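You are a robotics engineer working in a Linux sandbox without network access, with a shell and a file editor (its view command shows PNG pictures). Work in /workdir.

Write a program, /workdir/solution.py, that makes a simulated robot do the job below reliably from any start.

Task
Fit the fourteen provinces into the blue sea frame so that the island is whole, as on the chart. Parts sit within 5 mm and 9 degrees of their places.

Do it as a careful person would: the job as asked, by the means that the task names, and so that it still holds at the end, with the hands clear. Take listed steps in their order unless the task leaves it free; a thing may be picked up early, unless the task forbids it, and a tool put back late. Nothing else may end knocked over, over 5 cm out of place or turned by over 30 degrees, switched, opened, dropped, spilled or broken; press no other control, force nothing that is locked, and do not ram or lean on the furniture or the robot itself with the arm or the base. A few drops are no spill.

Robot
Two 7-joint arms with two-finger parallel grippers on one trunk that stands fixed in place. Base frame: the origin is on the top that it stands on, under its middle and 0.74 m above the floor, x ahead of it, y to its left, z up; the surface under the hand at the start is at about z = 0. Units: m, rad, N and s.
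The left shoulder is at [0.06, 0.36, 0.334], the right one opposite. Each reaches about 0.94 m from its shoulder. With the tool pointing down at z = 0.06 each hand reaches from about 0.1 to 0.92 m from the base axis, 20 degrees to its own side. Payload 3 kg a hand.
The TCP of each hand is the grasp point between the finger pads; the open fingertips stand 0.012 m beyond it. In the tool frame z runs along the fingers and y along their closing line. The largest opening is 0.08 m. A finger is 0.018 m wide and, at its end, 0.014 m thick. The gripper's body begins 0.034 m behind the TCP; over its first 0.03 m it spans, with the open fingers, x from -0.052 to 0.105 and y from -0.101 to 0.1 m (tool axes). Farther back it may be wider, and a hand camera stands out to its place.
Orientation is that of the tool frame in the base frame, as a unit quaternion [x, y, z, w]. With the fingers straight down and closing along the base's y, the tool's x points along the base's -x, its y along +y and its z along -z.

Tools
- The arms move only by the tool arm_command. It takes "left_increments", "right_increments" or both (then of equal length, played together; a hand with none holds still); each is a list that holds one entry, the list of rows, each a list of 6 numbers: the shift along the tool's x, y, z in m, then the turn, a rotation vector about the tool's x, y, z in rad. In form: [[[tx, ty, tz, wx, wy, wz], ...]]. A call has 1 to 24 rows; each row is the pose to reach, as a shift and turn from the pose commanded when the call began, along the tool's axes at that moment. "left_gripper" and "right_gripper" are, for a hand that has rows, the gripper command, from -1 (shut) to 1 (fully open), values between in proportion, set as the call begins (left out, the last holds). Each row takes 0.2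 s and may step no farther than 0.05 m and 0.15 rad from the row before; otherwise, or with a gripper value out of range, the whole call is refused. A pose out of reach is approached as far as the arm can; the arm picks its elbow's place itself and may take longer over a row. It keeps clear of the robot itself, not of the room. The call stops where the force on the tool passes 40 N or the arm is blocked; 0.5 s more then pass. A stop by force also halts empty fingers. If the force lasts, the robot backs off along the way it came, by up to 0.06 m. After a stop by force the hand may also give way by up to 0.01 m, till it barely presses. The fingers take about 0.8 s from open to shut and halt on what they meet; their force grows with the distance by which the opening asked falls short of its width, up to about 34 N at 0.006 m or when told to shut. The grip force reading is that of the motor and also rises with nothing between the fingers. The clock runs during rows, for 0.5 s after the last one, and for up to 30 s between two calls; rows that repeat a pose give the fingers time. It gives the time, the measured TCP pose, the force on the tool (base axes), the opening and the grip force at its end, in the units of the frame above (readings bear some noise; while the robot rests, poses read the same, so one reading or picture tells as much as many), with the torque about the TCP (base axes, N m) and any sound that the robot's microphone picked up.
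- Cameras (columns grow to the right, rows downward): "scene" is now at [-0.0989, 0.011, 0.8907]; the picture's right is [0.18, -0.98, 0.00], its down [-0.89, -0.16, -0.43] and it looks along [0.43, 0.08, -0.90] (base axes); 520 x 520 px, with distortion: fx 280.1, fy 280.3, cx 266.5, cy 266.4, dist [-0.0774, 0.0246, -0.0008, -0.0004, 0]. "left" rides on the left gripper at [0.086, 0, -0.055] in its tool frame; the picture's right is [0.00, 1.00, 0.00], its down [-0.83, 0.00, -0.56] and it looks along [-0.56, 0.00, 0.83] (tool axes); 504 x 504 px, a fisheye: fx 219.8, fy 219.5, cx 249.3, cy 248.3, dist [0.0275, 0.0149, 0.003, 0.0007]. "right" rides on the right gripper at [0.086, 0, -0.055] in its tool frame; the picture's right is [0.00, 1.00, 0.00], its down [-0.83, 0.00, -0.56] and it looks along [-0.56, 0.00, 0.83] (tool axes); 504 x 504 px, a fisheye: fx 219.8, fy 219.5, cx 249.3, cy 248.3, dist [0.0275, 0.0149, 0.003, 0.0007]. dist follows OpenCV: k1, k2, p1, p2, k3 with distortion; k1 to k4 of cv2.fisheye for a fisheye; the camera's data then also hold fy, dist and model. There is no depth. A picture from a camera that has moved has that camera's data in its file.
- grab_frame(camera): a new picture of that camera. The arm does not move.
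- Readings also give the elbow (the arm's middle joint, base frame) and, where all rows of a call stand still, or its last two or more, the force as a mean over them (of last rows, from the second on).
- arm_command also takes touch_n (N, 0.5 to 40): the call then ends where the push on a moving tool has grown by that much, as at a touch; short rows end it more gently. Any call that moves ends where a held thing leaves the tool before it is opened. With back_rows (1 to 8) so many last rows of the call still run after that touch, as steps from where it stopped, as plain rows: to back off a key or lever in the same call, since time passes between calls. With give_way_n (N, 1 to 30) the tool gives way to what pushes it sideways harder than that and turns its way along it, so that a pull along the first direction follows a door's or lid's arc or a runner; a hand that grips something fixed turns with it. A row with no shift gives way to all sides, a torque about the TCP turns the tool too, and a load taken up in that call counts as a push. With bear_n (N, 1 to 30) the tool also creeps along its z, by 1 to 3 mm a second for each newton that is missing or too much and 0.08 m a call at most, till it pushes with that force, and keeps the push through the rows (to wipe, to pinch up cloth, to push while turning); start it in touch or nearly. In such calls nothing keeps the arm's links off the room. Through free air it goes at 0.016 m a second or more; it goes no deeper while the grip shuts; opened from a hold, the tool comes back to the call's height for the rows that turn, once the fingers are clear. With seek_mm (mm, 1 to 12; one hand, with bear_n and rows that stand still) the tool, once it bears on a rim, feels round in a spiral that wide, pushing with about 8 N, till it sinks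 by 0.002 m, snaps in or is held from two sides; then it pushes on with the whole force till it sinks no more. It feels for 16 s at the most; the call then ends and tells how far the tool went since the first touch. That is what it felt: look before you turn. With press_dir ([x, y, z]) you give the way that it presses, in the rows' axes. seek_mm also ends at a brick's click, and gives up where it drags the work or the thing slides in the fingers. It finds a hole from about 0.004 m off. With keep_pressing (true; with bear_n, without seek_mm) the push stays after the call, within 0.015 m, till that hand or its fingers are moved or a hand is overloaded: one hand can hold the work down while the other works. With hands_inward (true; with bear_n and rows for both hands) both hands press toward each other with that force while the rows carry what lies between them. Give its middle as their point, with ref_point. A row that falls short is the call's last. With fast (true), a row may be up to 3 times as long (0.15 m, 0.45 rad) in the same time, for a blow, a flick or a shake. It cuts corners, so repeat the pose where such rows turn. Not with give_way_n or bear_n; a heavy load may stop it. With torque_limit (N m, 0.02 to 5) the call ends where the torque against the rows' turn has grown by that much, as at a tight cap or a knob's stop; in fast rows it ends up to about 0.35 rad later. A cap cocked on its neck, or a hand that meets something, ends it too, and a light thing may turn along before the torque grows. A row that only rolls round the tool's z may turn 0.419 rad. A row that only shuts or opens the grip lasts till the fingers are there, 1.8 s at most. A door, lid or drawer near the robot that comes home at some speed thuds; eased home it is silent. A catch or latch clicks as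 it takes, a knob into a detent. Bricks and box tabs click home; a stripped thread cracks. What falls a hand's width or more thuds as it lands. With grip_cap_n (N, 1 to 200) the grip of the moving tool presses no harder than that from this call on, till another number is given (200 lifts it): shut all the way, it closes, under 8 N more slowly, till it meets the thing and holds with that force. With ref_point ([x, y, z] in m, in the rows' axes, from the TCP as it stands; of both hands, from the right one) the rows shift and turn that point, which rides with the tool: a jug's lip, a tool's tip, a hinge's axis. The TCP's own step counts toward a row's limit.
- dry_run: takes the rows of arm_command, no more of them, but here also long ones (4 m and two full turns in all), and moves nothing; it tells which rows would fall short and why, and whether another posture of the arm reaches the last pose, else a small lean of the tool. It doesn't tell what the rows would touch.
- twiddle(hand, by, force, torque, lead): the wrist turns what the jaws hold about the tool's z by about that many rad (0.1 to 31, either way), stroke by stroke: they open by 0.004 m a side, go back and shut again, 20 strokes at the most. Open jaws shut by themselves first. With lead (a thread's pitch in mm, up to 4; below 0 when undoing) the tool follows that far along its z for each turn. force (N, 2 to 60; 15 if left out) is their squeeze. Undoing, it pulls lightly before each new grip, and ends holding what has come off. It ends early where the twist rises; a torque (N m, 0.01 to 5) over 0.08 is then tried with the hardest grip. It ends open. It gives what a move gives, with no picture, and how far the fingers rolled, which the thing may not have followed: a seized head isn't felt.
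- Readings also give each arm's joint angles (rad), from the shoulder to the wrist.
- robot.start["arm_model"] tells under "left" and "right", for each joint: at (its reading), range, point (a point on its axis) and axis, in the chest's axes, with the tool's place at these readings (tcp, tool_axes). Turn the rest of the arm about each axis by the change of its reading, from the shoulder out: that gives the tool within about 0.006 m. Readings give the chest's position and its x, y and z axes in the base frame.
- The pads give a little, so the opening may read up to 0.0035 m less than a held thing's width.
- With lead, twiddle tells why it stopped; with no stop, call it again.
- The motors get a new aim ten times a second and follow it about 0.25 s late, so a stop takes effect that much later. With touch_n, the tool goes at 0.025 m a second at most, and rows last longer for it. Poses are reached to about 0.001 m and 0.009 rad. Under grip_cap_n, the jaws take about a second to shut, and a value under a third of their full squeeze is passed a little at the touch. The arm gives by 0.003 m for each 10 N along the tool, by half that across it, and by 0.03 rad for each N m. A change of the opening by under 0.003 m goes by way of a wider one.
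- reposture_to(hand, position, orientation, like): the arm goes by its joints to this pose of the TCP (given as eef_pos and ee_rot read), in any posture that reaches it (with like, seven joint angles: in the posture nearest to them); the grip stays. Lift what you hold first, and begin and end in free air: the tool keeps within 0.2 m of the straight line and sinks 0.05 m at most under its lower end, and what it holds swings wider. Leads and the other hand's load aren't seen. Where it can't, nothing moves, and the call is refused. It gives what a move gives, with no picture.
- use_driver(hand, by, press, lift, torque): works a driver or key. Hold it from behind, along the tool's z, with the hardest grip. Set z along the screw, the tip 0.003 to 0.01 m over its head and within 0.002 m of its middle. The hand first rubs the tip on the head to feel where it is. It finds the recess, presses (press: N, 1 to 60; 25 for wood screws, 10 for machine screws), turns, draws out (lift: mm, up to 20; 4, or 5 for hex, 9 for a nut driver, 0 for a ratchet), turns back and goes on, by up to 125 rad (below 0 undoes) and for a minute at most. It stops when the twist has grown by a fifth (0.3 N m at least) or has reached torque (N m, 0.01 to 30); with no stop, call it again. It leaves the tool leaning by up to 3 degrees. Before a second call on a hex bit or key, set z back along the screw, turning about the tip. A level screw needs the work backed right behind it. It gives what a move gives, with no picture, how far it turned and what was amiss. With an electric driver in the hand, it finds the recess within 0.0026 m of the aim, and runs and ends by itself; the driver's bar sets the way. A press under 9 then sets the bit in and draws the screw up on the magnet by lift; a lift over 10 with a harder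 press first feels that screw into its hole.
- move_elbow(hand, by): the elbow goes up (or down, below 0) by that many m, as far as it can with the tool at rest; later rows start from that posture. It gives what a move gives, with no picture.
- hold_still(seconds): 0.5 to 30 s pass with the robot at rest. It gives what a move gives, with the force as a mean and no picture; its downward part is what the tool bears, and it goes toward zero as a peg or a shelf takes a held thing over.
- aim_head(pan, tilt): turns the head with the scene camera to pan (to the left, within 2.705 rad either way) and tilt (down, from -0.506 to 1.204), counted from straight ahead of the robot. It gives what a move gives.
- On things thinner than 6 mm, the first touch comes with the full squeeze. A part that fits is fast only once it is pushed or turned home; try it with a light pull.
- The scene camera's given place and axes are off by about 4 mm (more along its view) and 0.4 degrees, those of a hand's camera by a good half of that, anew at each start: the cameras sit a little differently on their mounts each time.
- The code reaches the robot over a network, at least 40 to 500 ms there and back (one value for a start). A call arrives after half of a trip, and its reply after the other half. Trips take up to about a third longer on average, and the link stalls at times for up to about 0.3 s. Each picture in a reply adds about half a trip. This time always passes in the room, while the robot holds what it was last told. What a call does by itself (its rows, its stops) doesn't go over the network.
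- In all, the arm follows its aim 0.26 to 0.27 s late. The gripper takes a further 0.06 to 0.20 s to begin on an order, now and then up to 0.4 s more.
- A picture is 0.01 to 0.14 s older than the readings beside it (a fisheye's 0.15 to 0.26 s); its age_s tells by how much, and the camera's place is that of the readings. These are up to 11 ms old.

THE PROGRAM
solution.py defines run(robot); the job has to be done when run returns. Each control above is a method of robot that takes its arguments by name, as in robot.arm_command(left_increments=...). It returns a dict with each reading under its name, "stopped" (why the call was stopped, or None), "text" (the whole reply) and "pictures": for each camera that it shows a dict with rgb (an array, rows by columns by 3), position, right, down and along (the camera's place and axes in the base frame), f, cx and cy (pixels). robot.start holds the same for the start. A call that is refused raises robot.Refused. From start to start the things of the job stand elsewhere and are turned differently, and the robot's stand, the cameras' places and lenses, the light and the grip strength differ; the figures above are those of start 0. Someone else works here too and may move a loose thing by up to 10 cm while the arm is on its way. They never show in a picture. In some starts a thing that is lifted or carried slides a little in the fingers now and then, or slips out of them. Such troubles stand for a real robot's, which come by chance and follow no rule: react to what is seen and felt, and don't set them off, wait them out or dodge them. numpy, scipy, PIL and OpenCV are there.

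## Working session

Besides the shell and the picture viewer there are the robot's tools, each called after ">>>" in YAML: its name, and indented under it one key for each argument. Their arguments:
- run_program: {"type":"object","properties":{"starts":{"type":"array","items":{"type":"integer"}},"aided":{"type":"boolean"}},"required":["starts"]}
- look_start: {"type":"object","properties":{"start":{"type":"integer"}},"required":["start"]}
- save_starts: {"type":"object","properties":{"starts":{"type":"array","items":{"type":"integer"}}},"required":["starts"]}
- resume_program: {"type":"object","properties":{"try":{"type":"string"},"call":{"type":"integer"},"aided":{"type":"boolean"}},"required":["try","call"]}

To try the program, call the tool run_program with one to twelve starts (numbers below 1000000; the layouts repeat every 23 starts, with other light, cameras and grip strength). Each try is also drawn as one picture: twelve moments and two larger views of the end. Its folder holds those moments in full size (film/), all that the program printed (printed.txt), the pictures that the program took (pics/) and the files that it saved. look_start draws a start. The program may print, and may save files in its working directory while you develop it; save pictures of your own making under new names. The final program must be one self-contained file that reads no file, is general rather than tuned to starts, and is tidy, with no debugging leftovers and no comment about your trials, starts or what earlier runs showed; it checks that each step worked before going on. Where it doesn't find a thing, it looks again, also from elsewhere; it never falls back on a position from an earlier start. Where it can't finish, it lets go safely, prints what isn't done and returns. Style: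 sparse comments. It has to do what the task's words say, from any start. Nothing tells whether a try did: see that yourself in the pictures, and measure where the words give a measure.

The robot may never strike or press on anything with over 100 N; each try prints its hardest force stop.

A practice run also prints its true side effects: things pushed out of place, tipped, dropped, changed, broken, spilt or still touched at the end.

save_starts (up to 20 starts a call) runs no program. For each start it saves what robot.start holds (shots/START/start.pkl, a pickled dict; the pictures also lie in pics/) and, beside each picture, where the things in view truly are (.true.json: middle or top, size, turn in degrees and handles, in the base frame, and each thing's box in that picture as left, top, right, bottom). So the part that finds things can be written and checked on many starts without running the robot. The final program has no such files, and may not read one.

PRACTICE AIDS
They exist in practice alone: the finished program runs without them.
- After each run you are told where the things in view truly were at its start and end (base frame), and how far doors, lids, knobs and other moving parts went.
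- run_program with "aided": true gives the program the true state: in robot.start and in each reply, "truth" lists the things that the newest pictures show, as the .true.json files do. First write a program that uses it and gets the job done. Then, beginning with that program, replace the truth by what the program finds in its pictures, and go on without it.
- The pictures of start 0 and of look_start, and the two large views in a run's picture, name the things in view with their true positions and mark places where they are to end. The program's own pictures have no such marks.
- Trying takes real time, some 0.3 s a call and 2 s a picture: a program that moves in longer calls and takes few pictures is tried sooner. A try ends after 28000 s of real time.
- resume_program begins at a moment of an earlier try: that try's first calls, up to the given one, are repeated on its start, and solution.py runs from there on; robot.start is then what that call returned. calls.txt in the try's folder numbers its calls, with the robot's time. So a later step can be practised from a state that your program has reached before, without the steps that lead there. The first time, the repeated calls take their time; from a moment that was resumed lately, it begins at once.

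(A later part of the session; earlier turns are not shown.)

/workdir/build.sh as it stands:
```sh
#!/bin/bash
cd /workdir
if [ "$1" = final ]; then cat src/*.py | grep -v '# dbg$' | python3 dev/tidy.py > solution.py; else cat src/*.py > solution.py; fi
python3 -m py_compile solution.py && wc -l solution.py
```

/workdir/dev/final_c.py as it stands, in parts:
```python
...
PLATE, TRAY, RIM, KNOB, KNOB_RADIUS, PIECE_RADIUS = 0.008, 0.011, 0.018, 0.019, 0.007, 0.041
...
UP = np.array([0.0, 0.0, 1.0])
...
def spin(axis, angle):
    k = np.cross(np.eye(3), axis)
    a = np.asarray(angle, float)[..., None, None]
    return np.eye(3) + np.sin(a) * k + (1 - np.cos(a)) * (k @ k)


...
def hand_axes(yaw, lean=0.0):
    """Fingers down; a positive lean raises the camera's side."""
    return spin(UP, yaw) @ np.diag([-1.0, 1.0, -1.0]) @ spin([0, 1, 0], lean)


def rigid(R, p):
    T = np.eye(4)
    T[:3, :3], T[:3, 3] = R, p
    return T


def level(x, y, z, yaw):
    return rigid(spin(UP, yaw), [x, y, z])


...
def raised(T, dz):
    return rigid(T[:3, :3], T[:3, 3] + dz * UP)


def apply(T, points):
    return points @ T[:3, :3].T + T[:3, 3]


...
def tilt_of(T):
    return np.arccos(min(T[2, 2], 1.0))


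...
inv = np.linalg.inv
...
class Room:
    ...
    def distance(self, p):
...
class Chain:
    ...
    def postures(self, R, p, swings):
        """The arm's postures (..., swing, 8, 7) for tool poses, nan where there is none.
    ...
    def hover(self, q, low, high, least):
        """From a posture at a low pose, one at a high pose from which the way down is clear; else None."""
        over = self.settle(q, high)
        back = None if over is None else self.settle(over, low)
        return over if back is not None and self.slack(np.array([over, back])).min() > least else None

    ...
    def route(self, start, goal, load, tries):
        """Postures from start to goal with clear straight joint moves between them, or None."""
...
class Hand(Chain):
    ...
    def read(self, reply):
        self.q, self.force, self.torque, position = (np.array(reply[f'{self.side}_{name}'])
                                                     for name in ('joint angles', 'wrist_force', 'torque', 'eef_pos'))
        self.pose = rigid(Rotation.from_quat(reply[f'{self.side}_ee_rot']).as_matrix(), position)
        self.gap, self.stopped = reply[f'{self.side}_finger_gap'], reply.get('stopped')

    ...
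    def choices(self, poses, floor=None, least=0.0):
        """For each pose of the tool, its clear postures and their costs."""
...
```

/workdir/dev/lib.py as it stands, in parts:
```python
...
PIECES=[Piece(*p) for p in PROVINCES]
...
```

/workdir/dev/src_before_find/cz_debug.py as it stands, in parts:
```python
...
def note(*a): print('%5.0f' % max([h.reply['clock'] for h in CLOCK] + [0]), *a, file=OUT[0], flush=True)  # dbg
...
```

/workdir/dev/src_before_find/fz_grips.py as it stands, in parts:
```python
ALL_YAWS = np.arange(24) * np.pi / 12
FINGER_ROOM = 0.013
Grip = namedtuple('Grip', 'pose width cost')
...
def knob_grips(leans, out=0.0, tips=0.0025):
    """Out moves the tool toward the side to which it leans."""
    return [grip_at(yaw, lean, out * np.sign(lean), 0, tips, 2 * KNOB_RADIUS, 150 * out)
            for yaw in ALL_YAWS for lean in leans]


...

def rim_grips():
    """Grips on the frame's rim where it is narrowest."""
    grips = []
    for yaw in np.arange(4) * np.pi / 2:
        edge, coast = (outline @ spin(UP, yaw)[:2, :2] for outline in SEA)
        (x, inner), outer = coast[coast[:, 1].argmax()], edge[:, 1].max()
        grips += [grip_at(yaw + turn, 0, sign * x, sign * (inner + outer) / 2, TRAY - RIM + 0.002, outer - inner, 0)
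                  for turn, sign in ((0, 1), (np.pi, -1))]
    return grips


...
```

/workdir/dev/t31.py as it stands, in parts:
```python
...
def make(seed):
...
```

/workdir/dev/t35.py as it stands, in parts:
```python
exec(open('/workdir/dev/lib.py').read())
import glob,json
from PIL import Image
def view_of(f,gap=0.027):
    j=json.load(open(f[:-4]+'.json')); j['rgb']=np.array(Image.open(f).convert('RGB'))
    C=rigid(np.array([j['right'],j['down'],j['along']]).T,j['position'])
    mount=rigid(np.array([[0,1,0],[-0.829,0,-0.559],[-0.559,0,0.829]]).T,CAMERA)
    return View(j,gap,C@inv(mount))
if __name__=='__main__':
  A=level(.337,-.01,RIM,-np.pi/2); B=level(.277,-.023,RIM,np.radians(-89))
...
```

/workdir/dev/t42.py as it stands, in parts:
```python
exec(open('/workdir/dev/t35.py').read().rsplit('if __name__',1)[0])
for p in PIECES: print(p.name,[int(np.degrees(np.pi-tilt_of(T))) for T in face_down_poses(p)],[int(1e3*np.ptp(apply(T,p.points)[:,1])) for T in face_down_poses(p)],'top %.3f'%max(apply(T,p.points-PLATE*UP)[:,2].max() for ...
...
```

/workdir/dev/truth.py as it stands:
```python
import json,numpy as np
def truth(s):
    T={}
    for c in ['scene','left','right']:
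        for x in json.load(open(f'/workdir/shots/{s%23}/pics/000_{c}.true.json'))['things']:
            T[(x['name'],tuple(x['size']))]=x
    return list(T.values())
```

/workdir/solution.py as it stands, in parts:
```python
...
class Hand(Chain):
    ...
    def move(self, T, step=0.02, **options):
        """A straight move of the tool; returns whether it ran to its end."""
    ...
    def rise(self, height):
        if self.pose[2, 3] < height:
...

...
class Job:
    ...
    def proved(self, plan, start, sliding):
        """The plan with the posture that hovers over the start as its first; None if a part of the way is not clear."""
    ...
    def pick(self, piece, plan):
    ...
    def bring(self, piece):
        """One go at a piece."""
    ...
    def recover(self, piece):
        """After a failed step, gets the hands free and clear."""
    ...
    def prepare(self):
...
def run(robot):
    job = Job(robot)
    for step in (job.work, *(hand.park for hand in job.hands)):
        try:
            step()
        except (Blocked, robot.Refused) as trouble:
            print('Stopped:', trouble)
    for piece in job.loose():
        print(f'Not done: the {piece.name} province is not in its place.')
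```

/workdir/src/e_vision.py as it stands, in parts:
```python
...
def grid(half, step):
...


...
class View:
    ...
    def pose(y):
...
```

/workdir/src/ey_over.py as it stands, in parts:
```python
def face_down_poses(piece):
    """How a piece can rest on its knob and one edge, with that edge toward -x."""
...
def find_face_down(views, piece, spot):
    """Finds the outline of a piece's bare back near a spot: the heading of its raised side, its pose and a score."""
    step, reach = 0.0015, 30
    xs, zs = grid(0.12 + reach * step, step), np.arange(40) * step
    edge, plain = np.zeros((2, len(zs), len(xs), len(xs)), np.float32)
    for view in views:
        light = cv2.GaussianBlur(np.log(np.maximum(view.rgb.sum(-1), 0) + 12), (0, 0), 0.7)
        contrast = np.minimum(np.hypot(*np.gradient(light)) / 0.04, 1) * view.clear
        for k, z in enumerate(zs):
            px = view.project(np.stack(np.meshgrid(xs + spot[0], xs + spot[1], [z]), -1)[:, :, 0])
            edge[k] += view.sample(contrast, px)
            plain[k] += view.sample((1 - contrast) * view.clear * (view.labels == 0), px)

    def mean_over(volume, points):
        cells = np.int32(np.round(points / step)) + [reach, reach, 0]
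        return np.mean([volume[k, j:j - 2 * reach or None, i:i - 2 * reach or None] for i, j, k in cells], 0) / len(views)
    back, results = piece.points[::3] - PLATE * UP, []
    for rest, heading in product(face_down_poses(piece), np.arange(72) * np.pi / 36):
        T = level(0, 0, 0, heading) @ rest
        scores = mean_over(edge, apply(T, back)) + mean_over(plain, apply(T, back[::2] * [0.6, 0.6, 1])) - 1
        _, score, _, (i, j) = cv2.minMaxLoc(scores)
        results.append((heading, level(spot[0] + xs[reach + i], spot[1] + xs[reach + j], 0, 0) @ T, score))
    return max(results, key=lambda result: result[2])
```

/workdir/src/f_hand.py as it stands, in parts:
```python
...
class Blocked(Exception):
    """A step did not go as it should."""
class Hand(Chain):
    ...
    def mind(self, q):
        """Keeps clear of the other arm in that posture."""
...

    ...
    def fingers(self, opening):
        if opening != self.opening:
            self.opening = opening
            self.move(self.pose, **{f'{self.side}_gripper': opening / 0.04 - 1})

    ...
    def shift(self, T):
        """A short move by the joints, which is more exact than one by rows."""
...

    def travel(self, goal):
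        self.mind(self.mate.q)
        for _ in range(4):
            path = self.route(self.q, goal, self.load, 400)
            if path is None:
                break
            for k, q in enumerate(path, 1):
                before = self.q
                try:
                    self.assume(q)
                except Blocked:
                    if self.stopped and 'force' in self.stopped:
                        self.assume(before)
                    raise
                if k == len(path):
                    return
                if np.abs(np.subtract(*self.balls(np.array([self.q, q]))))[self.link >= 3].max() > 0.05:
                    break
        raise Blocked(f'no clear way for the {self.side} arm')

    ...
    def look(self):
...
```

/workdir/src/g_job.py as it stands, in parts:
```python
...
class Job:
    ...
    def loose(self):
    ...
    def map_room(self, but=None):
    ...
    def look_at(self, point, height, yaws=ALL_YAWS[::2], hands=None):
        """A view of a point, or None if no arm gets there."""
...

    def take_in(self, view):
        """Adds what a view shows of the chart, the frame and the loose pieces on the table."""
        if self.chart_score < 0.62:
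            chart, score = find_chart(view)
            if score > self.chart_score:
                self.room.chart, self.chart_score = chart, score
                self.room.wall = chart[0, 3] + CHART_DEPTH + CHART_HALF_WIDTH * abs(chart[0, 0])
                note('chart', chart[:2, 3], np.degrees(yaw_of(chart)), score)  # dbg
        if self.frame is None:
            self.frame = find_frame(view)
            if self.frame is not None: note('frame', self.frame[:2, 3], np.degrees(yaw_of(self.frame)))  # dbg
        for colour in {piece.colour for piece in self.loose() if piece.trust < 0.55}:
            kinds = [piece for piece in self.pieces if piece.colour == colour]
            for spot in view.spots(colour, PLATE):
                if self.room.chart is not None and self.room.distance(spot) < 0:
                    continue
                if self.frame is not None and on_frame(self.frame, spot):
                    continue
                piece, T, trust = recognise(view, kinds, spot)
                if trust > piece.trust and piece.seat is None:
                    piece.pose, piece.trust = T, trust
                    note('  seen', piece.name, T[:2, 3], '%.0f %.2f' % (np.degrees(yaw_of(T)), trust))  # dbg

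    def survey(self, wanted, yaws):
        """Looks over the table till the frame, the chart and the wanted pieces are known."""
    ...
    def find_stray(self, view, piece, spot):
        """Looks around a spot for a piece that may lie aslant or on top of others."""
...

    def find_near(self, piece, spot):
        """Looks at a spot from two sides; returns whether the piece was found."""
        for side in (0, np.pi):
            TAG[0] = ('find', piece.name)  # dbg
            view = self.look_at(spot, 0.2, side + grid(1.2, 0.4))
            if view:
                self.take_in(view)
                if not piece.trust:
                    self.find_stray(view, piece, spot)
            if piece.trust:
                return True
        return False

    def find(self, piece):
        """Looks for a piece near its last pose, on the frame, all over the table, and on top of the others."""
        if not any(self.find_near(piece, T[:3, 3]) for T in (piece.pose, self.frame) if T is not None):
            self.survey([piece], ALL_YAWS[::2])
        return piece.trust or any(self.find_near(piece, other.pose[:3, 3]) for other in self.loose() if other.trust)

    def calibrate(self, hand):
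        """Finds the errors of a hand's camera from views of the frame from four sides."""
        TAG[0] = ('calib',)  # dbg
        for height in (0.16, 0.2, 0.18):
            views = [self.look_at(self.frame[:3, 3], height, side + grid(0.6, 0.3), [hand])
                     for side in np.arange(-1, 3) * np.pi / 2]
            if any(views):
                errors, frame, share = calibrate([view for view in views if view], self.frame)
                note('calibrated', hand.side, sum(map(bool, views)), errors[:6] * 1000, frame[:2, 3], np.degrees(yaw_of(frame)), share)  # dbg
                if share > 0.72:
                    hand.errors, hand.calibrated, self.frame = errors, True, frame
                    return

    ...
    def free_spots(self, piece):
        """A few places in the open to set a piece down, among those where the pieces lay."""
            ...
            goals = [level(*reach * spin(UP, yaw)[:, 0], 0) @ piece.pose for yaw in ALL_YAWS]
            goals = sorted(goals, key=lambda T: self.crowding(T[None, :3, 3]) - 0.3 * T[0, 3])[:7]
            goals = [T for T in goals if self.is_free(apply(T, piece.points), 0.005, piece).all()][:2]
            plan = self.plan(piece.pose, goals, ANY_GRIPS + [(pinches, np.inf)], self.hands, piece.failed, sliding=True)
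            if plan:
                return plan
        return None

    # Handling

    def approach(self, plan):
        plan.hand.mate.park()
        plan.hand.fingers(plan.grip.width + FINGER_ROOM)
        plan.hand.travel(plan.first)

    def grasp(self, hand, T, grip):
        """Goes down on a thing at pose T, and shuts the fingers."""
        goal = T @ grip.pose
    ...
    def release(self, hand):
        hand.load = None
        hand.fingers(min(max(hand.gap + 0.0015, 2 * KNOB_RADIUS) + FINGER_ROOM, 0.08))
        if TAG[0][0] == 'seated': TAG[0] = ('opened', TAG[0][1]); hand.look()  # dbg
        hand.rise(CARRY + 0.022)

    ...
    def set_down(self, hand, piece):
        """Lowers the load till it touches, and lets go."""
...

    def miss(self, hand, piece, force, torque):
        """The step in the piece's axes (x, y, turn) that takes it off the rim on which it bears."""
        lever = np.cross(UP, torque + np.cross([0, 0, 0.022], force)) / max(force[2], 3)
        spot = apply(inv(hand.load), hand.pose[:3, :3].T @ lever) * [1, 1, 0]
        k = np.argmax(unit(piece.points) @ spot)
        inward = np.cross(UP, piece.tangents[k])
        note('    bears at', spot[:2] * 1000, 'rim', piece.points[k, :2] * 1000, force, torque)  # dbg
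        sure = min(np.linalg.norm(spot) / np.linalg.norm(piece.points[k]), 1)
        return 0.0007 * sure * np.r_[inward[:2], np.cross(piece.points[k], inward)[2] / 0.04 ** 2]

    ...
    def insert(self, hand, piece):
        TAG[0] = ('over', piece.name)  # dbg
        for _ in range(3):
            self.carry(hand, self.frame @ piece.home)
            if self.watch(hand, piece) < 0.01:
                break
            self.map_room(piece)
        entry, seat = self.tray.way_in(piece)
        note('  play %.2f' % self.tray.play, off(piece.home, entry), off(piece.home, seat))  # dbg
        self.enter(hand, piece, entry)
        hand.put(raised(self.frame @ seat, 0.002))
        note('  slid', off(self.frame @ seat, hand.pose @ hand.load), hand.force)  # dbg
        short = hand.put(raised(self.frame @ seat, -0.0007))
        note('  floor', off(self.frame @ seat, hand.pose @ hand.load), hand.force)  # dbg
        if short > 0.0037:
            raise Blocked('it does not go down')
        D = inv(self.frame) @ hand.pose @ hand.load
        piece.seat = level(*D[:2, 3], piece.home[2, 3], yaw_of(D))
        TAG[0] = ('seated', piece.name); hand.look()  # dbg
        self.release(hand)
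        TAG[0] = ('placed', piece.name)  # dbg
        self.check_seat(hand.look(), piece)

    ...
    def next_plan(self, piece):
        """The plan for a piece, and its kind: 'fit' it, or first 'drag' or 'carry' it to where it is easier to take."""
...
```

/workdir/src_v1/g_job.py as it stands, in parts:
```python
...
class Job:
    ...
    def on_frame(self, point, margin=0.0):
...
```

```bash
cd /workdir && cat dev/lib.py | head -20; nproc; cat > dev/t43.py <<'EOF'
exec(open('/workdir/dev/t35.py').read().rsplit('if __name__',1)[0])
from multiprocessing import Pool
cv2.setNumThreads(1)
def pairs(run):
    fs=sorted(glob.glob(run+'/pics/*_left.png')+glob.glob(run+'/pics/*_right.png'),key=lambda f:int(f.split('/')[-1].split('_')[0]))
    js=[json.load(open(f[:-4]+'.json')) for f in fs]; out=[]
    for k in range(2,len(fs)-1):
        a,b=js[k],js[k+1]
        if min(a['position'][2],b['position'][2])>0.17 and max(a['position'][2],b['position'][2])<0.33:
            pa,pb=[np.array(j['position'])-np.array(j['along'])*j['position'][2]/j['along'][2] for j in (a,b)]
            if np.linalg.norm(pa-pb)<0.1 and np.linalg.norm(np.subtract(a['position'],b['position']))>0.05: out.append((fs[k],fs[k+1],(pa+pb)/2))
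    return out
def one(job):
    a,b,spot,k=job
    h,T,s=find_face_down([view_of(a),view_of(b)],PIECES[k],spot)
    return s,a.split('/')[1],a.split('/')[-1],PIECES[k].name,T[:3,3],spot[:2]
if __name__=='__main__':
    rng=np.random.default_rng(0); jobs=[]
    for run in sorted(glob.glob('runs/023_*')):
        ps=pairs(run)
        for i in rng.permutation(len(ps))[:30 if '92015' in run else 5]: jobs.append((*ps[i],rng.integers(14)))
    print(len(jobs))
    with Pool(4) as p: res=p.map(one,jobs)
    res.sort(key=lambda r:-r[0])
    for r in res[:25]: print('%.2f'%r[0],*r[1:])
    print(np.percentile([r[0] for r in res],[10,50,75]))
EOF
time python3 dev/t43.py
```

```text
import sys,os,pickle,time; sys.path.insert(0,'/workdir/dev')
for _f in sorted(os.listdir('/workdir/src')):
    if _f.endswith('.py'): exec(compile(open('/workdir/src/'+_f).read(),_f,'exec'))
from truth import truth
np.set_printoptions(precision=4, suppress=True, linewidth=190)
PIECES=[Piece(*p) for p in PROVINCES]
def size_of(p): return np.ptp(p.outlines[0],axis=0)
def true_pose(x):
    p=min([p for p in PIECES if p.name.split()[-1]==x['name'].split()[0]],key=lambda p:np.abs(size_of(p)+.0008-x['size'][:2]).sum())
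    o=p.outlines[0]; mid=(o.max(0)+o.min(0))/2
    return p,level(*x['centre'][:2],x['centre'][2]-0.006,np.radians(x['yaw']))@level(-mid[0],-mid[1],0,0)
PAL=np.array([(150,110,60),(128,128,128),(0,200,255),(255,255,0),(0,160,0),(255,150,200),(255,120,0),(130,0,200),(255,0,0),(0,130,120)],np.uint8)
def show(v): return np.hstack([np.clip(v.rgb*(0.5+0.5*v.clear[...,None]),0,255).astype(np.uint8),PAL[v.labels]*v.clear[...,None]])
def draw(v,im,shape,T,k=1,col=(255,255,255)):
    for o in shape.outlines:
        P=np.vstack([np.linspace(a,b,6) for a,b in zip(o,np.roll(o,-1,0))])
        cv2.polylines(im,[np.int32(((v.project(apply(T,np.c_[P,0*P[:,0]]))+.5)*k-.5)*16)],True,col,1,cv2.LINE_AA,4)
def tool_of(r,side): return rigid(Rotation.from_quat(r[side+'_ee_rot']).as_matrix(),r[side+'_eef_pos'])
2
18
0.51 023_start92015 697_left.png south-east teal [0.3012 0.4125 0.0182] [0.3342 0.3315]
0.51 023_start92015 597_left.png southern orange [0.3014 0.4121 0.0181] [0.3329 0.3266]
0.50 023_start92015 431_right.png northern green [0.301  0.4134 0.0183] [0.331  0.3234]
0.46 023_start92015 789_right.png western purple [ 0.2729 -0.0206  0.0176] [ 0.2879 -0.0401]
0.45 023_start92015 590_left.png inland yellow [ 0.2715 -0.0202  0.0176] [ 0.2895 -0.0757]
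0.44 023_start92015 687_right.png southern orange [ 0.2732 -0.0186  0.018 ] [ 0.2882 -0.0396]
0.42 023_start92015 516_right.png eastern green [0.2349 0.0302 0.0188] [ 0.1284 -0.0223]
0.38 023_start46011 069_right.png eastern green [0.056  0.2184 0.0189] [0.1265 0.0984]
0.34 023_start23008 560_right.png south-east teal [0.4844 0.0849 0.0168] [ 0.3734 -0.0231]
0.32 023_start230019 074_right.png southern red [0.2964 0.2581 0.0178] [0.2829 0.2731]
0.27 023_start346 500_left.png eastern purple [0.1699 0.3327 0.0191] [0.2869 0.2367]
0.27 023_start92015 527_left.png western orange [0.5557 0.1584 0.0183] [0.5347 0.2259]
0.26 023_start460021 478_left.png south-east teal [0.5    0.4529 0.0168] [0.4115 0.3824]
0.22 023_start6906 493_left.png inland red [0.4328 0.0921 0.0174] [0.3353 0.0006]
0.21 023_start230019 574_left.png north-east pink [0.5015 0.4116 0.0189] [0.383  0.4281]
0.18 023_start115017 552_left.png western purple [0.1729 0.0789 0.0175] [ 0.2599 -0.0411]
0.14 023_start5777 549_left.png western purple [0.2255 0.4314 0.0175] [0.3455 0.5019]
0.14 023_start230 533_right.png north-west yellow [0.2227 0.2284 0.0174] [0.3367 0.1114]
[0.1683 0.3263 0.4466]
real	0m23.324s
user	0m42.959s
sys	0m0.969s
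```

```bash
cd /workdir && rm -rf dev/src_c && cp -r src dev/src_c && python3 - <<'EOF'
import re
def sub(f,a,b):
    s=open(f).read(); assert s.count(a)==1,(f,a,s.count(a)); open(f,'w').write(s.replace(a,b))
f='src/ey_over.py'
sub(f,'''"""Finds the outline of a piece's bare back near a spot: the heading of its raised side, its pose and a score."""''','''"""The pose near a spot at which a piece's bare back best fits the views, and its score."""''')
sub(f,'''results.append((heading, level(spot[0] + xs[reach + i], spot[1] + xs[reach + j], 0, 0) @ T, score))
    return max(results, key=lambda result: result[2])''','''results.append((level(spot[0] + xs[reach + i], spot[1] + xs[reach + j], 0, 0) @ T, score))
    return max(results, key=lambda result: result[1])''')
f='src/fz_grips.py'
sub(f,'''def rim_grips():''','''def side_grips(outline):
    """Grips across a face-down piece, from its outline in level axes whose x points to its raised side."""
    middle, grips = (outline[outline[:, 1].argmin()] + outline[outline[:, 1].argmax()]) / 2, []
    for yaw, lean in ((np.pi, -0.45), (np.pi, -0.25), (0, 0.7), (0, 0.9)):
        R = hand_axes(yaw, lean)
        depth = (outline - middle) @ R[:, 2]
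        back = max(0, -depth.min() - 0.028, (0.019 - PLATE - middle[2]) / np.cos(lean))
        grips.append(Grip(rigid(R, middle - back * R[:, 2]), np.ptp(outline[depth + back < 0.012, 1]), 0))
    return grips


def rim_grips():''')
f='src/f_hand.py'
sub(f,'''opening / 0.04 - 1})''','''min(opening / 0.04 - 1, 1)})''')
sub(f,'''    def travel(self, goal):
        self.mind(self.mate.q)
        for _ in range(4):
            path = self.route(self.q, goal, self.load, 400)''','''    def travel(self, goal, tipping=False):
        self.mind(self.mate.q)
        for _ in range(4):
            path = self.route(self.q, goal, None if tipping else self.load, 400)''')
f='src/g_job.py'
sub(f,'''hand.fingers(min(max(hand.gap + 0.0015, 2 * KNOB_RADIUS) + FINGER_ROOM, 0.08))''','''hand.fingers(max(hand.gap + 0.0015, 2 * KNOB_RADIUS) + FINGER_ROOM)''')
sub(f,'''    def find_near(self, piece, spot):
        """Looks at a spot from two sides; returns whether the piece was found."""
        for side in (0, np.pi):
            TAG[0] = ('find', piece.name)  # dbg
            view = self.look_at(spot, 0.2, side + grid(1.2, 0.4))
            if view:
                self.take_in(view)
                if not piece.trust:
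                    self.find_stray(view, piece, spot)
            if piece.trust:
                return True
        return False

    def find(self, piece):
        """Looks for a piece near its last pose, on the frame, all over the table, and on top of the others."""
        if not any(self.find_near(piece, T[:3, 3]) for T in (piece.pose, self.frame) if T is not None):
            self.survey([piece], ALL_YAWS[::2])
        return piece.trust or any(self.find_near(piece, other.pose[:3, 3]) for other in self.loose() if other.trust)
''','''    def find_near(self, piece, spot):
        """Looks at a spot from two sides; returns whether the piece was found."""
        TAG[0] = ('find', piece.name)  # dbg
        for view in self.views_of(spot):
            self.take_in(view)
            if not piece.trust:
                self.find_stray(view, piece, spot)
            if piece.trust:
                return True
        return False

    def find_overturned(self, piece, spot):
        """Returns whether the piece is found face down on the table near a spot."""
        TAG[0] = ('overturned', piece.name)  # dbg
        if views := list(self.views_of(spot)):
            T, score = find_face_down(views, piece, spot)
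            note('  overturned?', piece.name, spot, T[:3, 3], 'heading %.0f slope %.0f score %.2f' % (np.degrees(np.arctan2(T[1, 2], T[0, 2])), 180 - np.degrees(tilt_of(T)), score), len(views))  # dbg
            if score > 0.45 and not on_frame(self.frame, T[:3, 3]) and self.room.distance(T[:3, 3]) > 0:
                piece.pose, piece.trust = T, 0.35
        return piece.trust > 0

    def find(self, piece):
        """Looks for a piece near its last pose, on the frame, all over the table, on the others, and face down."""
        likely = [T[:3, 3] for T in (piece.pose, self.frame) if T is not None]
        if not any(self.find_near(piece, spot) for spot in likely):
            self.survey([piece], ALL_YAWS[::2])
        spots = sorted(product((0.17, 0.34, 0.51), np.arange(*self.room.span, 0.17), [0]),
                       key=lambda spot: np.linalg.norm(spot - likely[0]))
        return (piece.trust or any(self.find_near(piece, other.pose[:3, 3]) for other in self.loose() if other.trust)
                or any(self.find_overturned(piece, spot) for spot in likely[:1] + spots))
''')
sub(f,'''    def take_in(self, view):''','''    def views_of(self, spot):
        return filter(None, (self.look_at(spot, 0.2, side + grid(1.2, 0.4)) for side in (0, np.pi)))

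    def take_in(self, view):''')
sub(f,'''    # Handling
''','''    def tipping_plan(self, piece):
        """For a face-down piece: a level pose at it, its tipped pose in such axes, a plan and the posture it ends in."""
        normal = piece.pose[:3, 2]
        start = level(*piece.pose[:2, 3], PLATE, np.arctan2(normal[1], normal[0]))
        outline = apply(inv(start) @ piece.pose, piece.points - PLATE / 2 * UP)
        R = spin([0, 1, 0], np.pi / 2 - tilt_of(piece.pose) - 0.45)
        tipped = rigid(R, [0, 0, 0.002 - PLATE - (outline @ R[2]).min()])
        plans = self.plans(start, [spot @ tipped for spot in self.free_spots(piece)], side_grips(outline), self.hands)
        for plan in sorted(plans, key=lambda plan: plan.cost)[:30]:
            ends = [plan.hand.hover(q, T @ plan.grip.pose, raised(T @ plan.grip.pose, 0.07), -0.002)
                    for q, T in ((plan.first, start), (plan.last, plan.goal))]
            if all(q is not None for q in ends) and plan.hand.route(*ends, None, 16):
                return start, tipped, plan._replace(first=ends[0], last=ends[1])
        raise Blocked('it lies face down where no arm can turn it')

    # Handling
''')
sub(f,'''    def miss(self, hand, piece, force, torque):''','''    def turn_over(self, piece):
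        """Takes a face-down piece by its sides, and sets it on edge so that it tips onto its back."""
        piece.trust = 0
        if not self.find_overturned(piece, piece.pose[:3, 3]):
            raise Blocked('it is not where it was')
        start, tipped, plan = self.tipping_plan(piece)
        note('== turn over', piece.name, plan.hand.side, plan.goal[:2, 3], '%.2f lean %.2f width %.3f' % (plan.cost, plan.grip.pose[2, 0], plan.grip.width), plan.first, plan.last)  # dbg
        hand = plan.hand
        self.approach(plan)
        self.grasp(hand, start, plan.grip)
        hand.load = inv(tipped @ plan.grip.pose)
        hand.shift(raised(hand.pose, 0.07))
        TAG[0] = ('lifted', piece.name); hand.look()  # dbg
        hand.travel(plan.last, tipping=True)
        self.set_down(hand, piece)
        piece.trust = 0

    def miss(self, hand, piece, force, torque):''')
sub(f,'''        self.map_room(piece)
        plan, kind = self.next_plan(piece)''','''        self.map_room(piece)
        if piece.pose[2, 2] < 0:
            return self.turn_over(piece)
        plan, kind = self.next_plan(piece)''')
EOF
./build.sh; cat dev/t31.py | head -60
```

```text
1543 solution.py
exec(open('/workdir/dev/t16.py').read().rsplit('if __name__',1)[0])
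def make(seed):
    rng=np.random.default_rng(seed)
    job=setup(int(rng.choice([s for s in range(23) if s!=11])))
    feet=[h.foot for h in job.hands]
    while True:
        y=rng.uniform(-0.15,0.5); cx=rng.uniform(0.49,0.56)
        C=level(cx,y+rng.uniform(-.05,.03),0,-np.pi/2+rng.uniform(-.04,.04))
        F=level(rng.uniform(0.2,0.39),y,RIM,rng.choice([0,-1,-1,-1,2,1])*np.pi/2+rng.uniform(-.2,.2))
        job.room.chart=C; job.room.wall=0.9; job.room.span=None
        rim=apply(F,FRAME.points)*[1,1,0]
        if cdist(rim,feet).min()>0.08 and np.linalg.norm(rim,axis=1).min()>0.09 and rim[:,0].max()<cx-0.025: break
    job.frame=F; wall=cx+CHART_DEPTH
    K=[]
    while len(K)<14:
        p=np.array([rng.uniform(0.04,0.66),y+rng.uniform(-.38,.47),0])
        if cdist([p],feet).min()>0.118 and np.linalg.norm(p)>0.106 and job.room.distance(p+[0,0,.008])>0.044 and not on_frame(F,p,0.055) and all(np.linalg.norm(p-k)>0.08 for k in K) and (p[0]<cx or abs(p[1]-C[1,3])>(0.26 if seed<100 else 0.285)): K.append(p)
    for p,k in zip(job.pieces,K): p.pose=level(*k[:2],PLATE,rng.uniform(-np.pi,np.pi))
    things=np.vstack([job.knobs()[:,:2],apply(F,np.c_[SEA[0],np.zeros(4)])[:,:2]]); job.table=Delaunay(things)
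    job.room.span=things[:,1].min()-.15,things[:,1].max()+.15; job.room.wall=max(wall+CHART_HALF_WIDTH*abs(C[0,0]),things[:,0].max()+PIECE_RADIUS)
    for h in job.hands: h.calibrated=True
    return job
def step(job,p):
    job.map_room(p)
    try: plan,kind=job.next_plan(p)
    except Blocked: return None,None,None
    if kind=='carry': p.detours+=1
    return plan,plan if kind=='fit' else None,plan if kind=='drag' else None
if __name__=='__main__':
  for seed in map(int,sys.argv[1:]):
    job=make(seed); t=time.time(); out=[]
    places=np.array([p.home[:3,3] for p in job.pieces])
    if job.crowding(apply(job.frame,places))>=0.018:
        def ap(plan): job.frame=plan.goal; raise Blocked('x')
        job.approach=ap
        try: job.free_frame(); out.append('FRAME-NOPLAN')
        except Blocked: out.append('framedrag')
    for rnd in range(2):
      for p in job.loose():
        o=''
        for k in range(5):
            plan,direct,slide=step(job,p)
            if plan is None: o+='[NONE %s %s]'%(p.name,p.pose[:2,3].round(3)); break
            if plan is direct:
                p.seat=p.home
                if plan.cost>6: o+='%.1f/%.2f'%(plan.cost,plan.grip.pose[2,0])
                break
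            o+='D' if plan is slide else 'S'; p.pose=plan.goal
        if o: out.append(o)
    print(seed,'OK ' if not job.loose() else 'FAIL','%.0fs'%(time.time()-t),job.frame[:2,3].round(2),'%.0f'%np.degrees(yaw_of(job.frame)),'chart',job.room.chart[:2,3].round(2),' '.join(out),flush=True)
```

```bash
cd /workdir && cat > dev/t44.py <<'EOF'
exec(open('/workdir/dev/t31.py').read().rsplit('if __name__',1)[0])
for seed in map(int,sys.argv[1:]):
    job=make(seed); rng=np.random.default_rng(seed); out=[]; t=time.time()
    keep=rng.integers(3,14)
    for p in job.pieces[:14-keep]: p.seat=p.home
    for p in job.loose()[:5]:
        old=p.pose; rests=list(face_down_poses(p))
        p.pose=level(*old[:2,3],0,rng.uniform(-3.14,3.14))@rests[rng.integers(len(rests))]
        job.map_room(p)
        try:
            start,tipped,plan=job.tipping_plan(p)
            out.append('%.1f/%.2f/w%d/z%d'%(plan.cost,plan.grip.pose[2,0],plan.grip.width*1e3,1e3*(start@plan.grip.pose)[2,3]))
        except Blocked:
            start=level(*p.pose[:2,3],PLATE,np.arctan2(p.pose[1,2],p.pose[0,2])); gs=side_grips(apply(inv(start)@p.pose,p.points-PLATE/2*UP))
            n=[sum(len(h.choices([start@g.pose])[0][0]) for h in job.hands) for g in gs]
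            out.append('NONE%s%s s%d'%(old[:2,3].round(2),n,180-np.degrees(tilt_of(p.pose))))
        p.pose=old
    print(seed,'%.0fs'%(time.time()-t),' '.join(out),flush=True)
EOF
(python3 dev/t44.py 1 2 3 4 5 6 7 8 & python3 dev/t44.py 9 10 11 12 13 14 15 16; wait)
```

```text
9 2s 1.9/0.64/w56/z27 2.8/0.64/w60/z20 NONE[0.18 0.27][0, 0, 0, 0] s51 4.4/-0.25/w62/z19 NONE[0.34 0.29][5, 8, 0, 0] s48
1 3s 2.5/0.64/w60/z28 2.5/-0.43/w56/z24 3.3/-0.43/w60/z20 NONE[0.57 0.83][0, 0, 0, 0] s43 4.4/-0.25/w64/z19
10 1s 1.6/0.64/w50/z33 NONE[0.19 0.34][0, 0, 0, 0] s47 1.4/-0.43/w55/z29 NONE[0.5 0.1][0, 0, 0, 0] s52 NONE[ 0.58 -0.34][0, 0, 0, 0] s45
11 1s 1.9/-0.43/w59/z19 NONE[ 0.08 -0.1 ][0, 0, 0, 0] s50 NONE[0.19 0.27][0, 0, 0, 0] s39 2.8/0.78/w54/z27
2 2s 2.7/0.64/w60/z24 4.1/-0.43/w52/z19 NONE[ 0.47 -0.24][0, 0, 0, 0] s35 1.8/0.64/w62/z26 2.7/0.64/w59/z21
12 2s 2.2/-0.43/w59/z20 3.1/-0.43/w59/z22 1.4/0.64/w63/z24 4.8/-0.43/w60/z20 4.0/-0.43/w60/z19
3 1s NONE[0.23 0.38][0, 0, 0, 0] s46 2.0/-0.43/w57/z20 2.5/-0.43/w58/z27 NONE[0.5  0.24][0, 0, 0, 0] s42 1.6/-0.43/w61/z24
13 1s 1.5/-0.43/w62/z22 1.2/-0.43/w50/z33 2.6/-0.43/w69/z19 2.9/-0.43/w58/z27 NONE[0.66 0.05][0, 0, 0, 0] s42
4 1s 1.6/-0.43/w57/z20 2.6/-0.43/w62/z26 NONE[0.17 0.39][0, 0, 0, 0] s44 NONE[0.64 0.55][0, 0, 0, 0] s45 NONE[0.28 0.43][0, 5, 0, 0] s51
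14 1s 1.5/0.64/w61/z19 NONE[0.47 0.29][0, 0, 0, 0] s49 NONE[0.66 0.42][0, 0, 0, 0] s46 1.2/0.64/w58/z26
5 1s NONE[0.18 0.26][0, 0, 0, 0] s41 1.8/0.64/w58/z27 2.7/-0.43/w59/z22 1.5/0.64/w62/z27 NONE[0.09 0.22][0, 0, 0, 0] s46
15 2s 4.5/-0.43/w63/z24 NONE[0.51 0.15][0, 0, 0, 0] s41 1.7/-0.43/w49/z20 2.9/-0.43/w57/z20 2.2/0.64/w57/z22
6 2s 2.4/0.64/w62/z27 1.7/-0.43/w64/z20 2.7/-0.43/w53/z26 1.4/0.64/w46/z26 1.6/-0.43/w58/z20
16 1s NONE[0.64 0.49][0, 0, 0, 0] s42 2.7/-0.43/w63/z27 NONE[0.43 0.07][0, 0, 0, 0] s46 1.8/-0.43/w53/z26 1.9/0.64/w61/z19
7 2s 1.9/-0.43/w63/z24 1.9/0.64/w62/z23 NONE[0.07 0.08][0, 0, 0, 0] s42 2.8/0.64/w57/z22 1.6/-0.43/w55/z29
8 2s 6.8/-0.43/w53/z22 3.1/-0.43/w58/z27 2.0/-0.43/w59/z23 1.1/0.64/w62/z27 3.7/0.64/w51/z20
```

```bash
cd /workdir && python3 - <<'EOF'
def sub(f,a,b):
    s=open(f).read(); assert s.count(a)==1,(f,a,s.count(a)); open(f,'w').write(s.replace(a,b))
sub('src/fz_grips.py','''    for yaw, lean in ((np.pi, -0.45), (np.pi, -0.25), (0, 0.7), (0, 0.9)):''','''    for yaw, lean in product((0, np.pi), (-0.45, -0.25, 0, 0.3, 0.7, 0.9)):''')
sub('src/fz_grips.py','''np.ptp(outline[depth + back < 0.012, 1]), 0))
    return grips''','''np.ptp(outline[depth + back < 0.012, 1]), 100 * back))
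    return grips''')
f='src/g_job.py'
s=open(f).read()
a=s.index('    def tipping_plan'); b=s.index('    # Handling')
s=s[:a]+'''    def tipping_plan(self, piece):
        """How to tip a face-down piece past upright, or else to take it to where that can be done.

        Gives level axes at the piece, how these are tipped, and the plan with its hovering postures.
        """
        start = level(*piece.pose[:2, 3], PLATE, np.arctan2(piece.pose[1, 2], piece.pose[0, 2]))
        outline = apply(inv(start) @ piece.pose, piece.points - PLATE / 2 * UP)
        for R in spin([0, -1, 0], [tilt_of(piece.pose) - np.pi / 2 + 0.45, 0]):
            tipped = rigid(R, [0, 0, 0.002 - PLATE - (outline @ R[2]).min()])
            goals = [spot @ tipped for spot in self.free_spots(piece)]
            for plan in sorted(self.plans(start, goals, side_grips(outline), self.hands), key=lambda p: p.cost)[:30]:
                ends = [plan.hand.hover(q, T @ plan.grip.pose, raised(T @ plan.grip.pose, 0.07), -0.002)
                        for q, T in ((plan.first, start), (plan.last, plan.goal))]
                if all(q is not None for q in ends) and plan.hand.route(*ends, None, 16):
                    return start, tipped, plan._replace(first=ends[0], last=ends[1])
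        raise Blocked('it lies face down out of reach')

'''+s[b:]
open(f,'w').write(s)
sub('dev/t44.py',"out.append('%.1f/%.2f/w%d/z%d'%(","out.append(('MOVE' if tipped[2,2]>.99 else '')+'%.1f/%.2f/w%d/z%d'%(")
sub('dev/t44.py',"(old[:2,3].round(2),n,","(old[:2,3].round(2),sum(n),")
EOF
(python3 dev/t44.py 1 2 3 4 5 6 7 8 & python3 dev/t44.py 9 10 11 12 13 14 15 16; wait)
```

```text
1 4s 2.5/0.64/w60/z28 2.7/-0.43/w56/z24 3.3/-0.43/w60/z20 MOVE2.4/-0.43/w53/z26 4.1/-0.25/w64/z19
2 2s 2.7/0.64/w60/z24 4.8/-0.43/w52/z19 MOVE0.9/0.30/w48/z24 1.8/0.64/w62/z26 3.6/0.64/w59/z21
3 2s NONE[0.23 0.38]0 s46 2.1/-0.43/w57/z20 2.5/-0.43/w58/z27 MOVE1.1/0.00/w60/z28 2.4/-0.43/w61/z24
4 2s 1.7/-0.43/w57/z20 2.6/-0.43/w62/z26 NONE[0.17 0.39]0 s44 MOVE1.8/0.30/w63/z27 MOVE1.3/0.64/w60/z20
5 2s MOVE2.5/-0.25/w54/z22 1.8/0.64/w58/z27 3.4/-0.43/w59/z22 1.5/0.64/w62/z27 NONE[0.09 0.22]0 s46
6 2s 2.4/0.64/w62/z27 1.7/-0.43/w64/z20 2.7/-0.43/w53/z26 2.4/-0.43/w46/z26 2.2/-0.43/w58/z20
7 2s 1.9/-0.43/w63/z24 2.6/0.64/w62/z23 NONE[0.07 0.08]1 s42 3.1/0.64/w57/z22 1.6/-0.43/w55/z29
8 2s 7.7/-0.43/w53/z22 3.1/-0.43/w58/z27 2.2/-0.43/w59/z23 1.1/0.64/w62/z27 3.7/0.64/w51/z20Traceback (most recent call last):
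  File "/workdir/dev/t44.py", line 11, in <module>
    start,tipped,plan=job.tipping_plan(p)
                      ~~~~~~~~~~~~~~~~^^^
  File "g_job.py", line 341, in tipping_plan
  File "fz_grips.py", line 40, in side_grips
    return _methods._ptp(a, axis=axis, out=out, **kwargs)
           ~~~~~~~~~~~~~^^^^^^^^^^^^^^^^^^^^^^^^^^^^^^^^^
    umr_maximum(a, axis, None, out, keepdims),
    ~~~~~~~~~~~^^^^^^^^^^^^^^^^^^^^^^^^^^^^^^
ValueError: zero-size array to reduction operation maximum which has no identity
```

```bash
cd /workdir && python3 - <<'EOF'
def sub(f,a,b):
    s=open(f).read(); assert s.count(a)==1,(f,a,s.count(a)); open(f,'w').write(s.replace(a,b))
sub('src/fz_grips.py','''        grips.append(Grip(rigid(R, middle - back * R[:, 2]), np.ptp(outline[depth + back < 0.012, 1]), 100 * back))''','''        if back < 0.012:
            grips.append(Grip(rigid(R, middle - back * R[:, 2]), np.ptp(outline[depth + back < 0.012, 1]), 100 * back))''')
EOF
(python3 dev/t44.py 1 2 3 4 5 6 7 8 & python3 dev/t44.py 9 10 11 12 13 14 15 16; wait)
cat > dev/flip.txt <<'EOF'


def flip(job, piece):
    job.map_room(piece)
    grips = [g for g in knob_grips([-0.45], 0.004)]
    for g in sorted(job.plans(piece.pose, [piece.pose], grips, job.hands), key=lambda p: p.cost)[:8]:
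        hand = g.hand
        plan = job.proved(g, piece.pose, True)
        if not plan:
            continue
        tip = rigid(spin(plan.grip.pose[:3, 1], 1.85), [0, 0, 0])
        tip[2, 3] = 0.004 - PLATE - min(apply(tip, piece.points)[:, 2].min(), apply(tip, piece.points - PLATE * UP)[:, 2].min())
        for dz in (0, 0.01, 0.02, 0.03):
            goals = [raised(s @ tip, dz) for s in job.free_spots(piece)]
            ps = sorted(job.plans(piece.pose, goals, [plan.grip], [hand]), key=lambda p: p.cost)
            if ps:
                break
        else:
            continue
        p = ps[0]
        low = p.goal @ p.grip.pose
        over = hand.hover(p.last, low, raised(low, 0.06), -0.002)
        if over is None:
            continue
        job.pick(piece, plan)
        hand.rise(0.1)
        hand.load = None
        hand.travel(over)
        hand.move(low, 0.005, touch_n=4)
        hand.fingers(0.08)
        hand.rise(0.14)
        note('FLIPPED', piece.name, p.goal[:3, 3], dz)
        piece.pose, piece.trust = level(*p.goal[:2, 3], PLATE, 0), 0
        return True
    return False


def work(self):
    self.prepare()
    order = [self.pieces[k] for k in np.random.default_rng(int(self.hands[0].q[0] * 1e4) % 1000 + int(self.frame[1, 3] * 1e4) % 1000).permutation(14)]
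    done = 0
    for piece in order:
        if done >= 5:
            break
        try:
            if not piece.trust or not flip(self, piece):
                continue
        except Blocked as trouble:
            note('flip BLOCKED', trouble)
            self.recover(piece)
            continue
        done += 1
        for go in range(4):
            spot = piece.pose[:3, 3]
            if not (piece.trust or self.find_near(piece, spot) or self.find_overturned(piece, spot)):
                print(piece.name, 'LOST after', go)
                break
            if piece.pose[2, 2] > 0:
                print(piece.name, 'face up after', go)
                break
            try:
                self.bring(piece)
            except Blocked as trouble:
                note('BLOCKED', trouble)
                print(piece.name, trouble)
                self.recover(piece)
        else:
            print(piece.name, 'GAVE UP')


Job.work = work
EOF
./build.sh && cat dev/flip.txt >> solution.py
```

```text
9 3s MOVE1.6/0.00/w57/z19 2.8/0.64/w60/z20 NONE[0.18 0.27]0 s51 NONE[0.25 0.22]0 s57 MOVE1.4/0.00/w57/z19
1 4s 2.5/0.64/w60/z28 2.7/-0.43/w56/z24 3.3/-0.43/w60/z20 MOVE2.4/-0.43/w53/z26 4.1/-0.25/w64/z19
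2 2s 2.7/0.64/w60/z24 4.8/-0.43/w52/z19 MOVE0.9/0.30/w48/z24 1.8/0.64/w62/z26 3.6/0.64/w59/z21
10 4s 1.6/0.64/w50/z33 NONE[0.19 0.34]0 s47 1.4/-0.43/w55/z29 NONE[0.5 0.1]0 s52 NONE[ 0.58 -0.34]6 s45
11 1s 2.8/-0.43/w59/z19 NONE[ 0.08 -0.1 ]0 s50 NONE[0.19 0.27]0 s39 2.8/0.78/w54/z27
3 2s NONE[0.23 0.38]0 s46 2.1/-0.43/w57/z20 2.5/-0.43/w58/z27 MOVE1.1/0.00/w60/z28 2.4/-0.43/w61/z24
12 2s 2.8/-0.43/w59/z20 3.9/-0.43/w59/z22 4.2/-0.43/w63/z24 4.8/-0.43/w60/z20 4.0/-0.43/w60/z19
13 1s 2.0/-0.43/w62/z22 1.2/-0.43/w50/z33 2.8/-0.43/w69/z19 2.9/-0.43/w58/z27 NONE[0.66 0.05]0 s42
4 2s 1.7/-0.43/w57/z20 2.6/-0.43/w62/z26 NONE[0.17 0.39]0 s44 MOVE1.8/0.30/w63/z27 MOVE1.3/0.64/w60/z20
14 1s 2.4/0.64/w61/z19 NONE[0.47 0.29]0 s49 NONE[0.66 0.42]0 s46 1.2/0.64/w58/z26
5 2s MOVE2.5/-0.25/w54/z22 1.8/0.64/w58/z27 3.4/-0.43/w59/z22 1.5/0.64/w62/z27 NONE[0.09 0.22]0 s46
15 2s 4.5/-0.43/w63/z24 MOVE0.8/0.30/w60/z24 2.1/-0.43/w49/z20 3.0/-0.43/w57/z20 2.7/0.64/w57/z22
6 2s 2.4/0.64/w62/z27 1.7/-0.43/w64/z20 2.7/-0.43/w53/z26 2.4/-0.43/w46/z26 2.2/-0.43/w58/z20
7 2s 1.9/-0.43/w63/z24 2.6/0.64/w62/z23 NONE[0.07 0.08]1 s42 3.1/0.64/w57/z22 1.6/-0.43/w55/z29
16 3s MOVE4.2/0.78/w60/z28 2.7/-0.43/w63/z27 MOVE1.8/0.64/w51/z20 1.8/-0.43/w53/z26 2.9/0.64/w61/z19
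8 2s 7.7/-0.43/w53/z22 3.1/-0.43/w58/z27 2.2/-0.43/w59/z23 1.1/0.64/w62/z27 3.7/0.64/w51/z20
1546 solution.py
```

>>> run_program:
  starts: [3]
  aided: true

```text
start 3: the program ran to its end; ended at 131 s after 62 calls; force stops 0; side effects: none; picture: runs/024_start3/film.png
truly, at the start (base frame, m): blue sea frame middle [0.33, -0.106, 0.009], turned -89.0 degrees; yellow province piece middle [0.281, 0.112, 0.014], turned -177.0 degrees; green province piece middle [0.443, 0.1, 0.014], turned 107.0 degrees; pink province piece middle [0.45, -0.515, 0.014], turned 84.0 degrees; orange province piece middle [0.296, -0.327, 0.014], turned 167.0 degrees; purple province piece middle [0.592, 0.273, 0.014], turned -166.0 degrees; red province piece middle [0.229, 0.309, 0.014], turned 180.0 degrees; teal province piece middle [0.627, 0.161, 0.014], turned -113.0 degrees; yellow province piece middle [0.116, -0.128, 0.014], turned -126.0 degrees; green province piece middle [0.366, -0.422, 0.014], turned -77.0 degrees; pink province piece middle [0.218, 0.207, 0.014], turned 146.0 degrees; orange province piece middle [0.385, 0.367, 0.014], turned -101.0 degrees; red province piece middle [0.424, 0.209, 0.014], turned 166.0 degrees; purple province piece middle [0.483, -0.334, 0.014], turned -81.0 degrees; teal province piece middle [0.268, -0.424, 0.014], turned -116.0 degrees; island chart middle [0.641, -0.11, 0.133], turned -90.0 degrees
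truly, at the end (base frame, m): blue sea frame middle [0.33, -0.106, 0.009], turned -89.0 degrees; yellow province piece middle [0.281, 0.112, 0.014], turned -177.0 degrees; green province piece middle [0.443, 0.1, 0.014], turned 107.0 degrees; pink province piece middle [0.45, -0.515, 0.014], turned 84.0 degrees; orange province piece middle [0.296, -0.327, 0.014], turned 167.0 degrees; purple province piece middle [0.592, 0.273, 0.014], turned -166.0 degrees; red province piece middle [0.229, 0.309, 0.014], turned 180.0 degrees; teal province piece middle [0.627, 0.161, 0.014], turned -113.0 degrees; yellow province piece middle [0.116, -0.128, 0.014], turned -126.0 degrees; green province piece middle [0.366, -0.422, 0.014], turned -77.0 degrees; pink province piece middle [0.218, 0.207, 0.014], turned 146.0 degrees; orange province piece middle [0.385, 0.367, 0.014], turned -101.0 degrees; red province piece middle [0.424, 0.209, 0.014], turned 166.0 degrees; purple province piece middle [0.483, -0.334, 0.014], turned -81.0 degrees; teal province piece middle [0.268, -0.424, 0.014], turned -116.0 degrees; round sand layer middle [0.244, -0.696, 0.006], turned -86.0 degrees
Not done: the south-east teal province is not in its place.
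Not done: the eastern purple province is not in its place.
Not done: the eastern green province is not in its place.
Not done: the southern red province is not in its place.
Not done: the north-east pink province is not in its place.
Not done: the inland yellow province is not in its place.
Not done: the inland teal province is not in its place.
Not done: the northern green province is not in its place.
Not done: the north-west yellow province is not in its place.
Not done: the inland red province is not in its place.
Not done: the southern orange province is not in its place.
Not done: the western purple province is not in its place.
Not done: the western orange province is not in its place.
Not done: the south-west pink province is not in its place.
```

```bash
cd /workdir && sed -i 's/knob_grips(\[-0.45\], 0.004)/knob_grips([-0.58], 0.009, 0.006)/; s/, 1.85), /, 1.8), /; s/for dz in (0, 0.01, 0.02, 0.03)/for dz in (0, 0.01, 0.02, 0.03, 0.04)/' dev/flip.txt && cat > dev/t45.py <<'EOF'
exec(open('/workdir/dev/t31.py').read().rsplit('if __name__',1)[0])
job=make(3)
for piece in job.pieces[:6]:
    job.map_room(piece)
    grips = knob_grips([-0.58], 0.009, 0.006); out=[]
    for g in sorted(job.plans(piece.pose, [piece.pose], grips, job.hands), key=lambda p: p.cost)[:4]:
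        hand = g.hand
        plan = job.proved(g, piece.pose, True)
        if not plan: out.append('unproved'); continue
        tip = rigid(spin(plan.grip.pose[:3, 1], 1.8), [0, 0, 0])
        tip[2, 3] = 0.004 - PLATE - min(apply(tip, piece.points)[:, 2].min(), apply(tip, piece.points - PLATE * UP)[:, 2].min())
        for dz in (0, 0.01, 0.02, 0.03,0.04,0.05,0.06):
            goals = [raised(s @ tip, dz) for s in job.free_spots(piece)]
            ps = sorted(job.plans(piece.pose, goals, [plan.grip], [hand]), key=lambda p: p.cost)
            if ps: break
        out.append((dz,len(ps),len(goals)))
    print(piece.name,out)
EOF
python3 dev/t45.py
```

```text
south-east teal [(0.02, 9, 12), (0.02, 7, 12), (0.02, 8, 12), (0.03, 7, 12)]
eastern purple [(0.03, 6, 12), (0.02, 8, 12), (0.02, 8, 12), (0.02, 3, 12)]
eastern green ['unproved', (0.02, 3, 12), (0.02, 5, 12), 'unproved']
southern red [(0.02, 4, 12), (0.02, 3, 12), (0.02, 6, 12), (0.02, 1, 12)]
north-east pink [(0.03, 7, 12), (0.03, 9, 12), (0.02, 8, 12), (0.03, 7, 12)]
inland yellow [(0.02, 6, 12), (0.02, 8, 12), (0.02, 7, 12), (0.02, 7, 12)]
```

```bash
cd /workdir && ./build.sh && cat dev/flip.txt >> solution.py && sed -i "s/^    for piece in job.loose():\$/    for piece in []:/" solution.py && tail -70 solution.py | head -12
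```

```text
1546 solution.py

def flip(job, piece):
    job.map_room(piece)
    grips = [g for g in knob_grips([-0.58], 0.009, 0.006)]
    for g in sorted(job.plans(piece.pose, [piece.pose], grips, job.hands), key=lambda p: p.cost)[:8]:
        hand = g.hand
        plan = job.proved(g, piece.pose, True)
        if not plan:
            continue
        tip = rigid(spin(plan.grip.pose[:3, 1], 1.8), [0, 0, 0])
        tip[2, 3] = 0.004 - PLATE - min(apply(tip, piece.points)[:, 2].min(), apply(tip, piece.points - PLATE * UP)[:, 2].min())
        for dz in (0, 0.01, 0.02, 0.03, 0.04):
```

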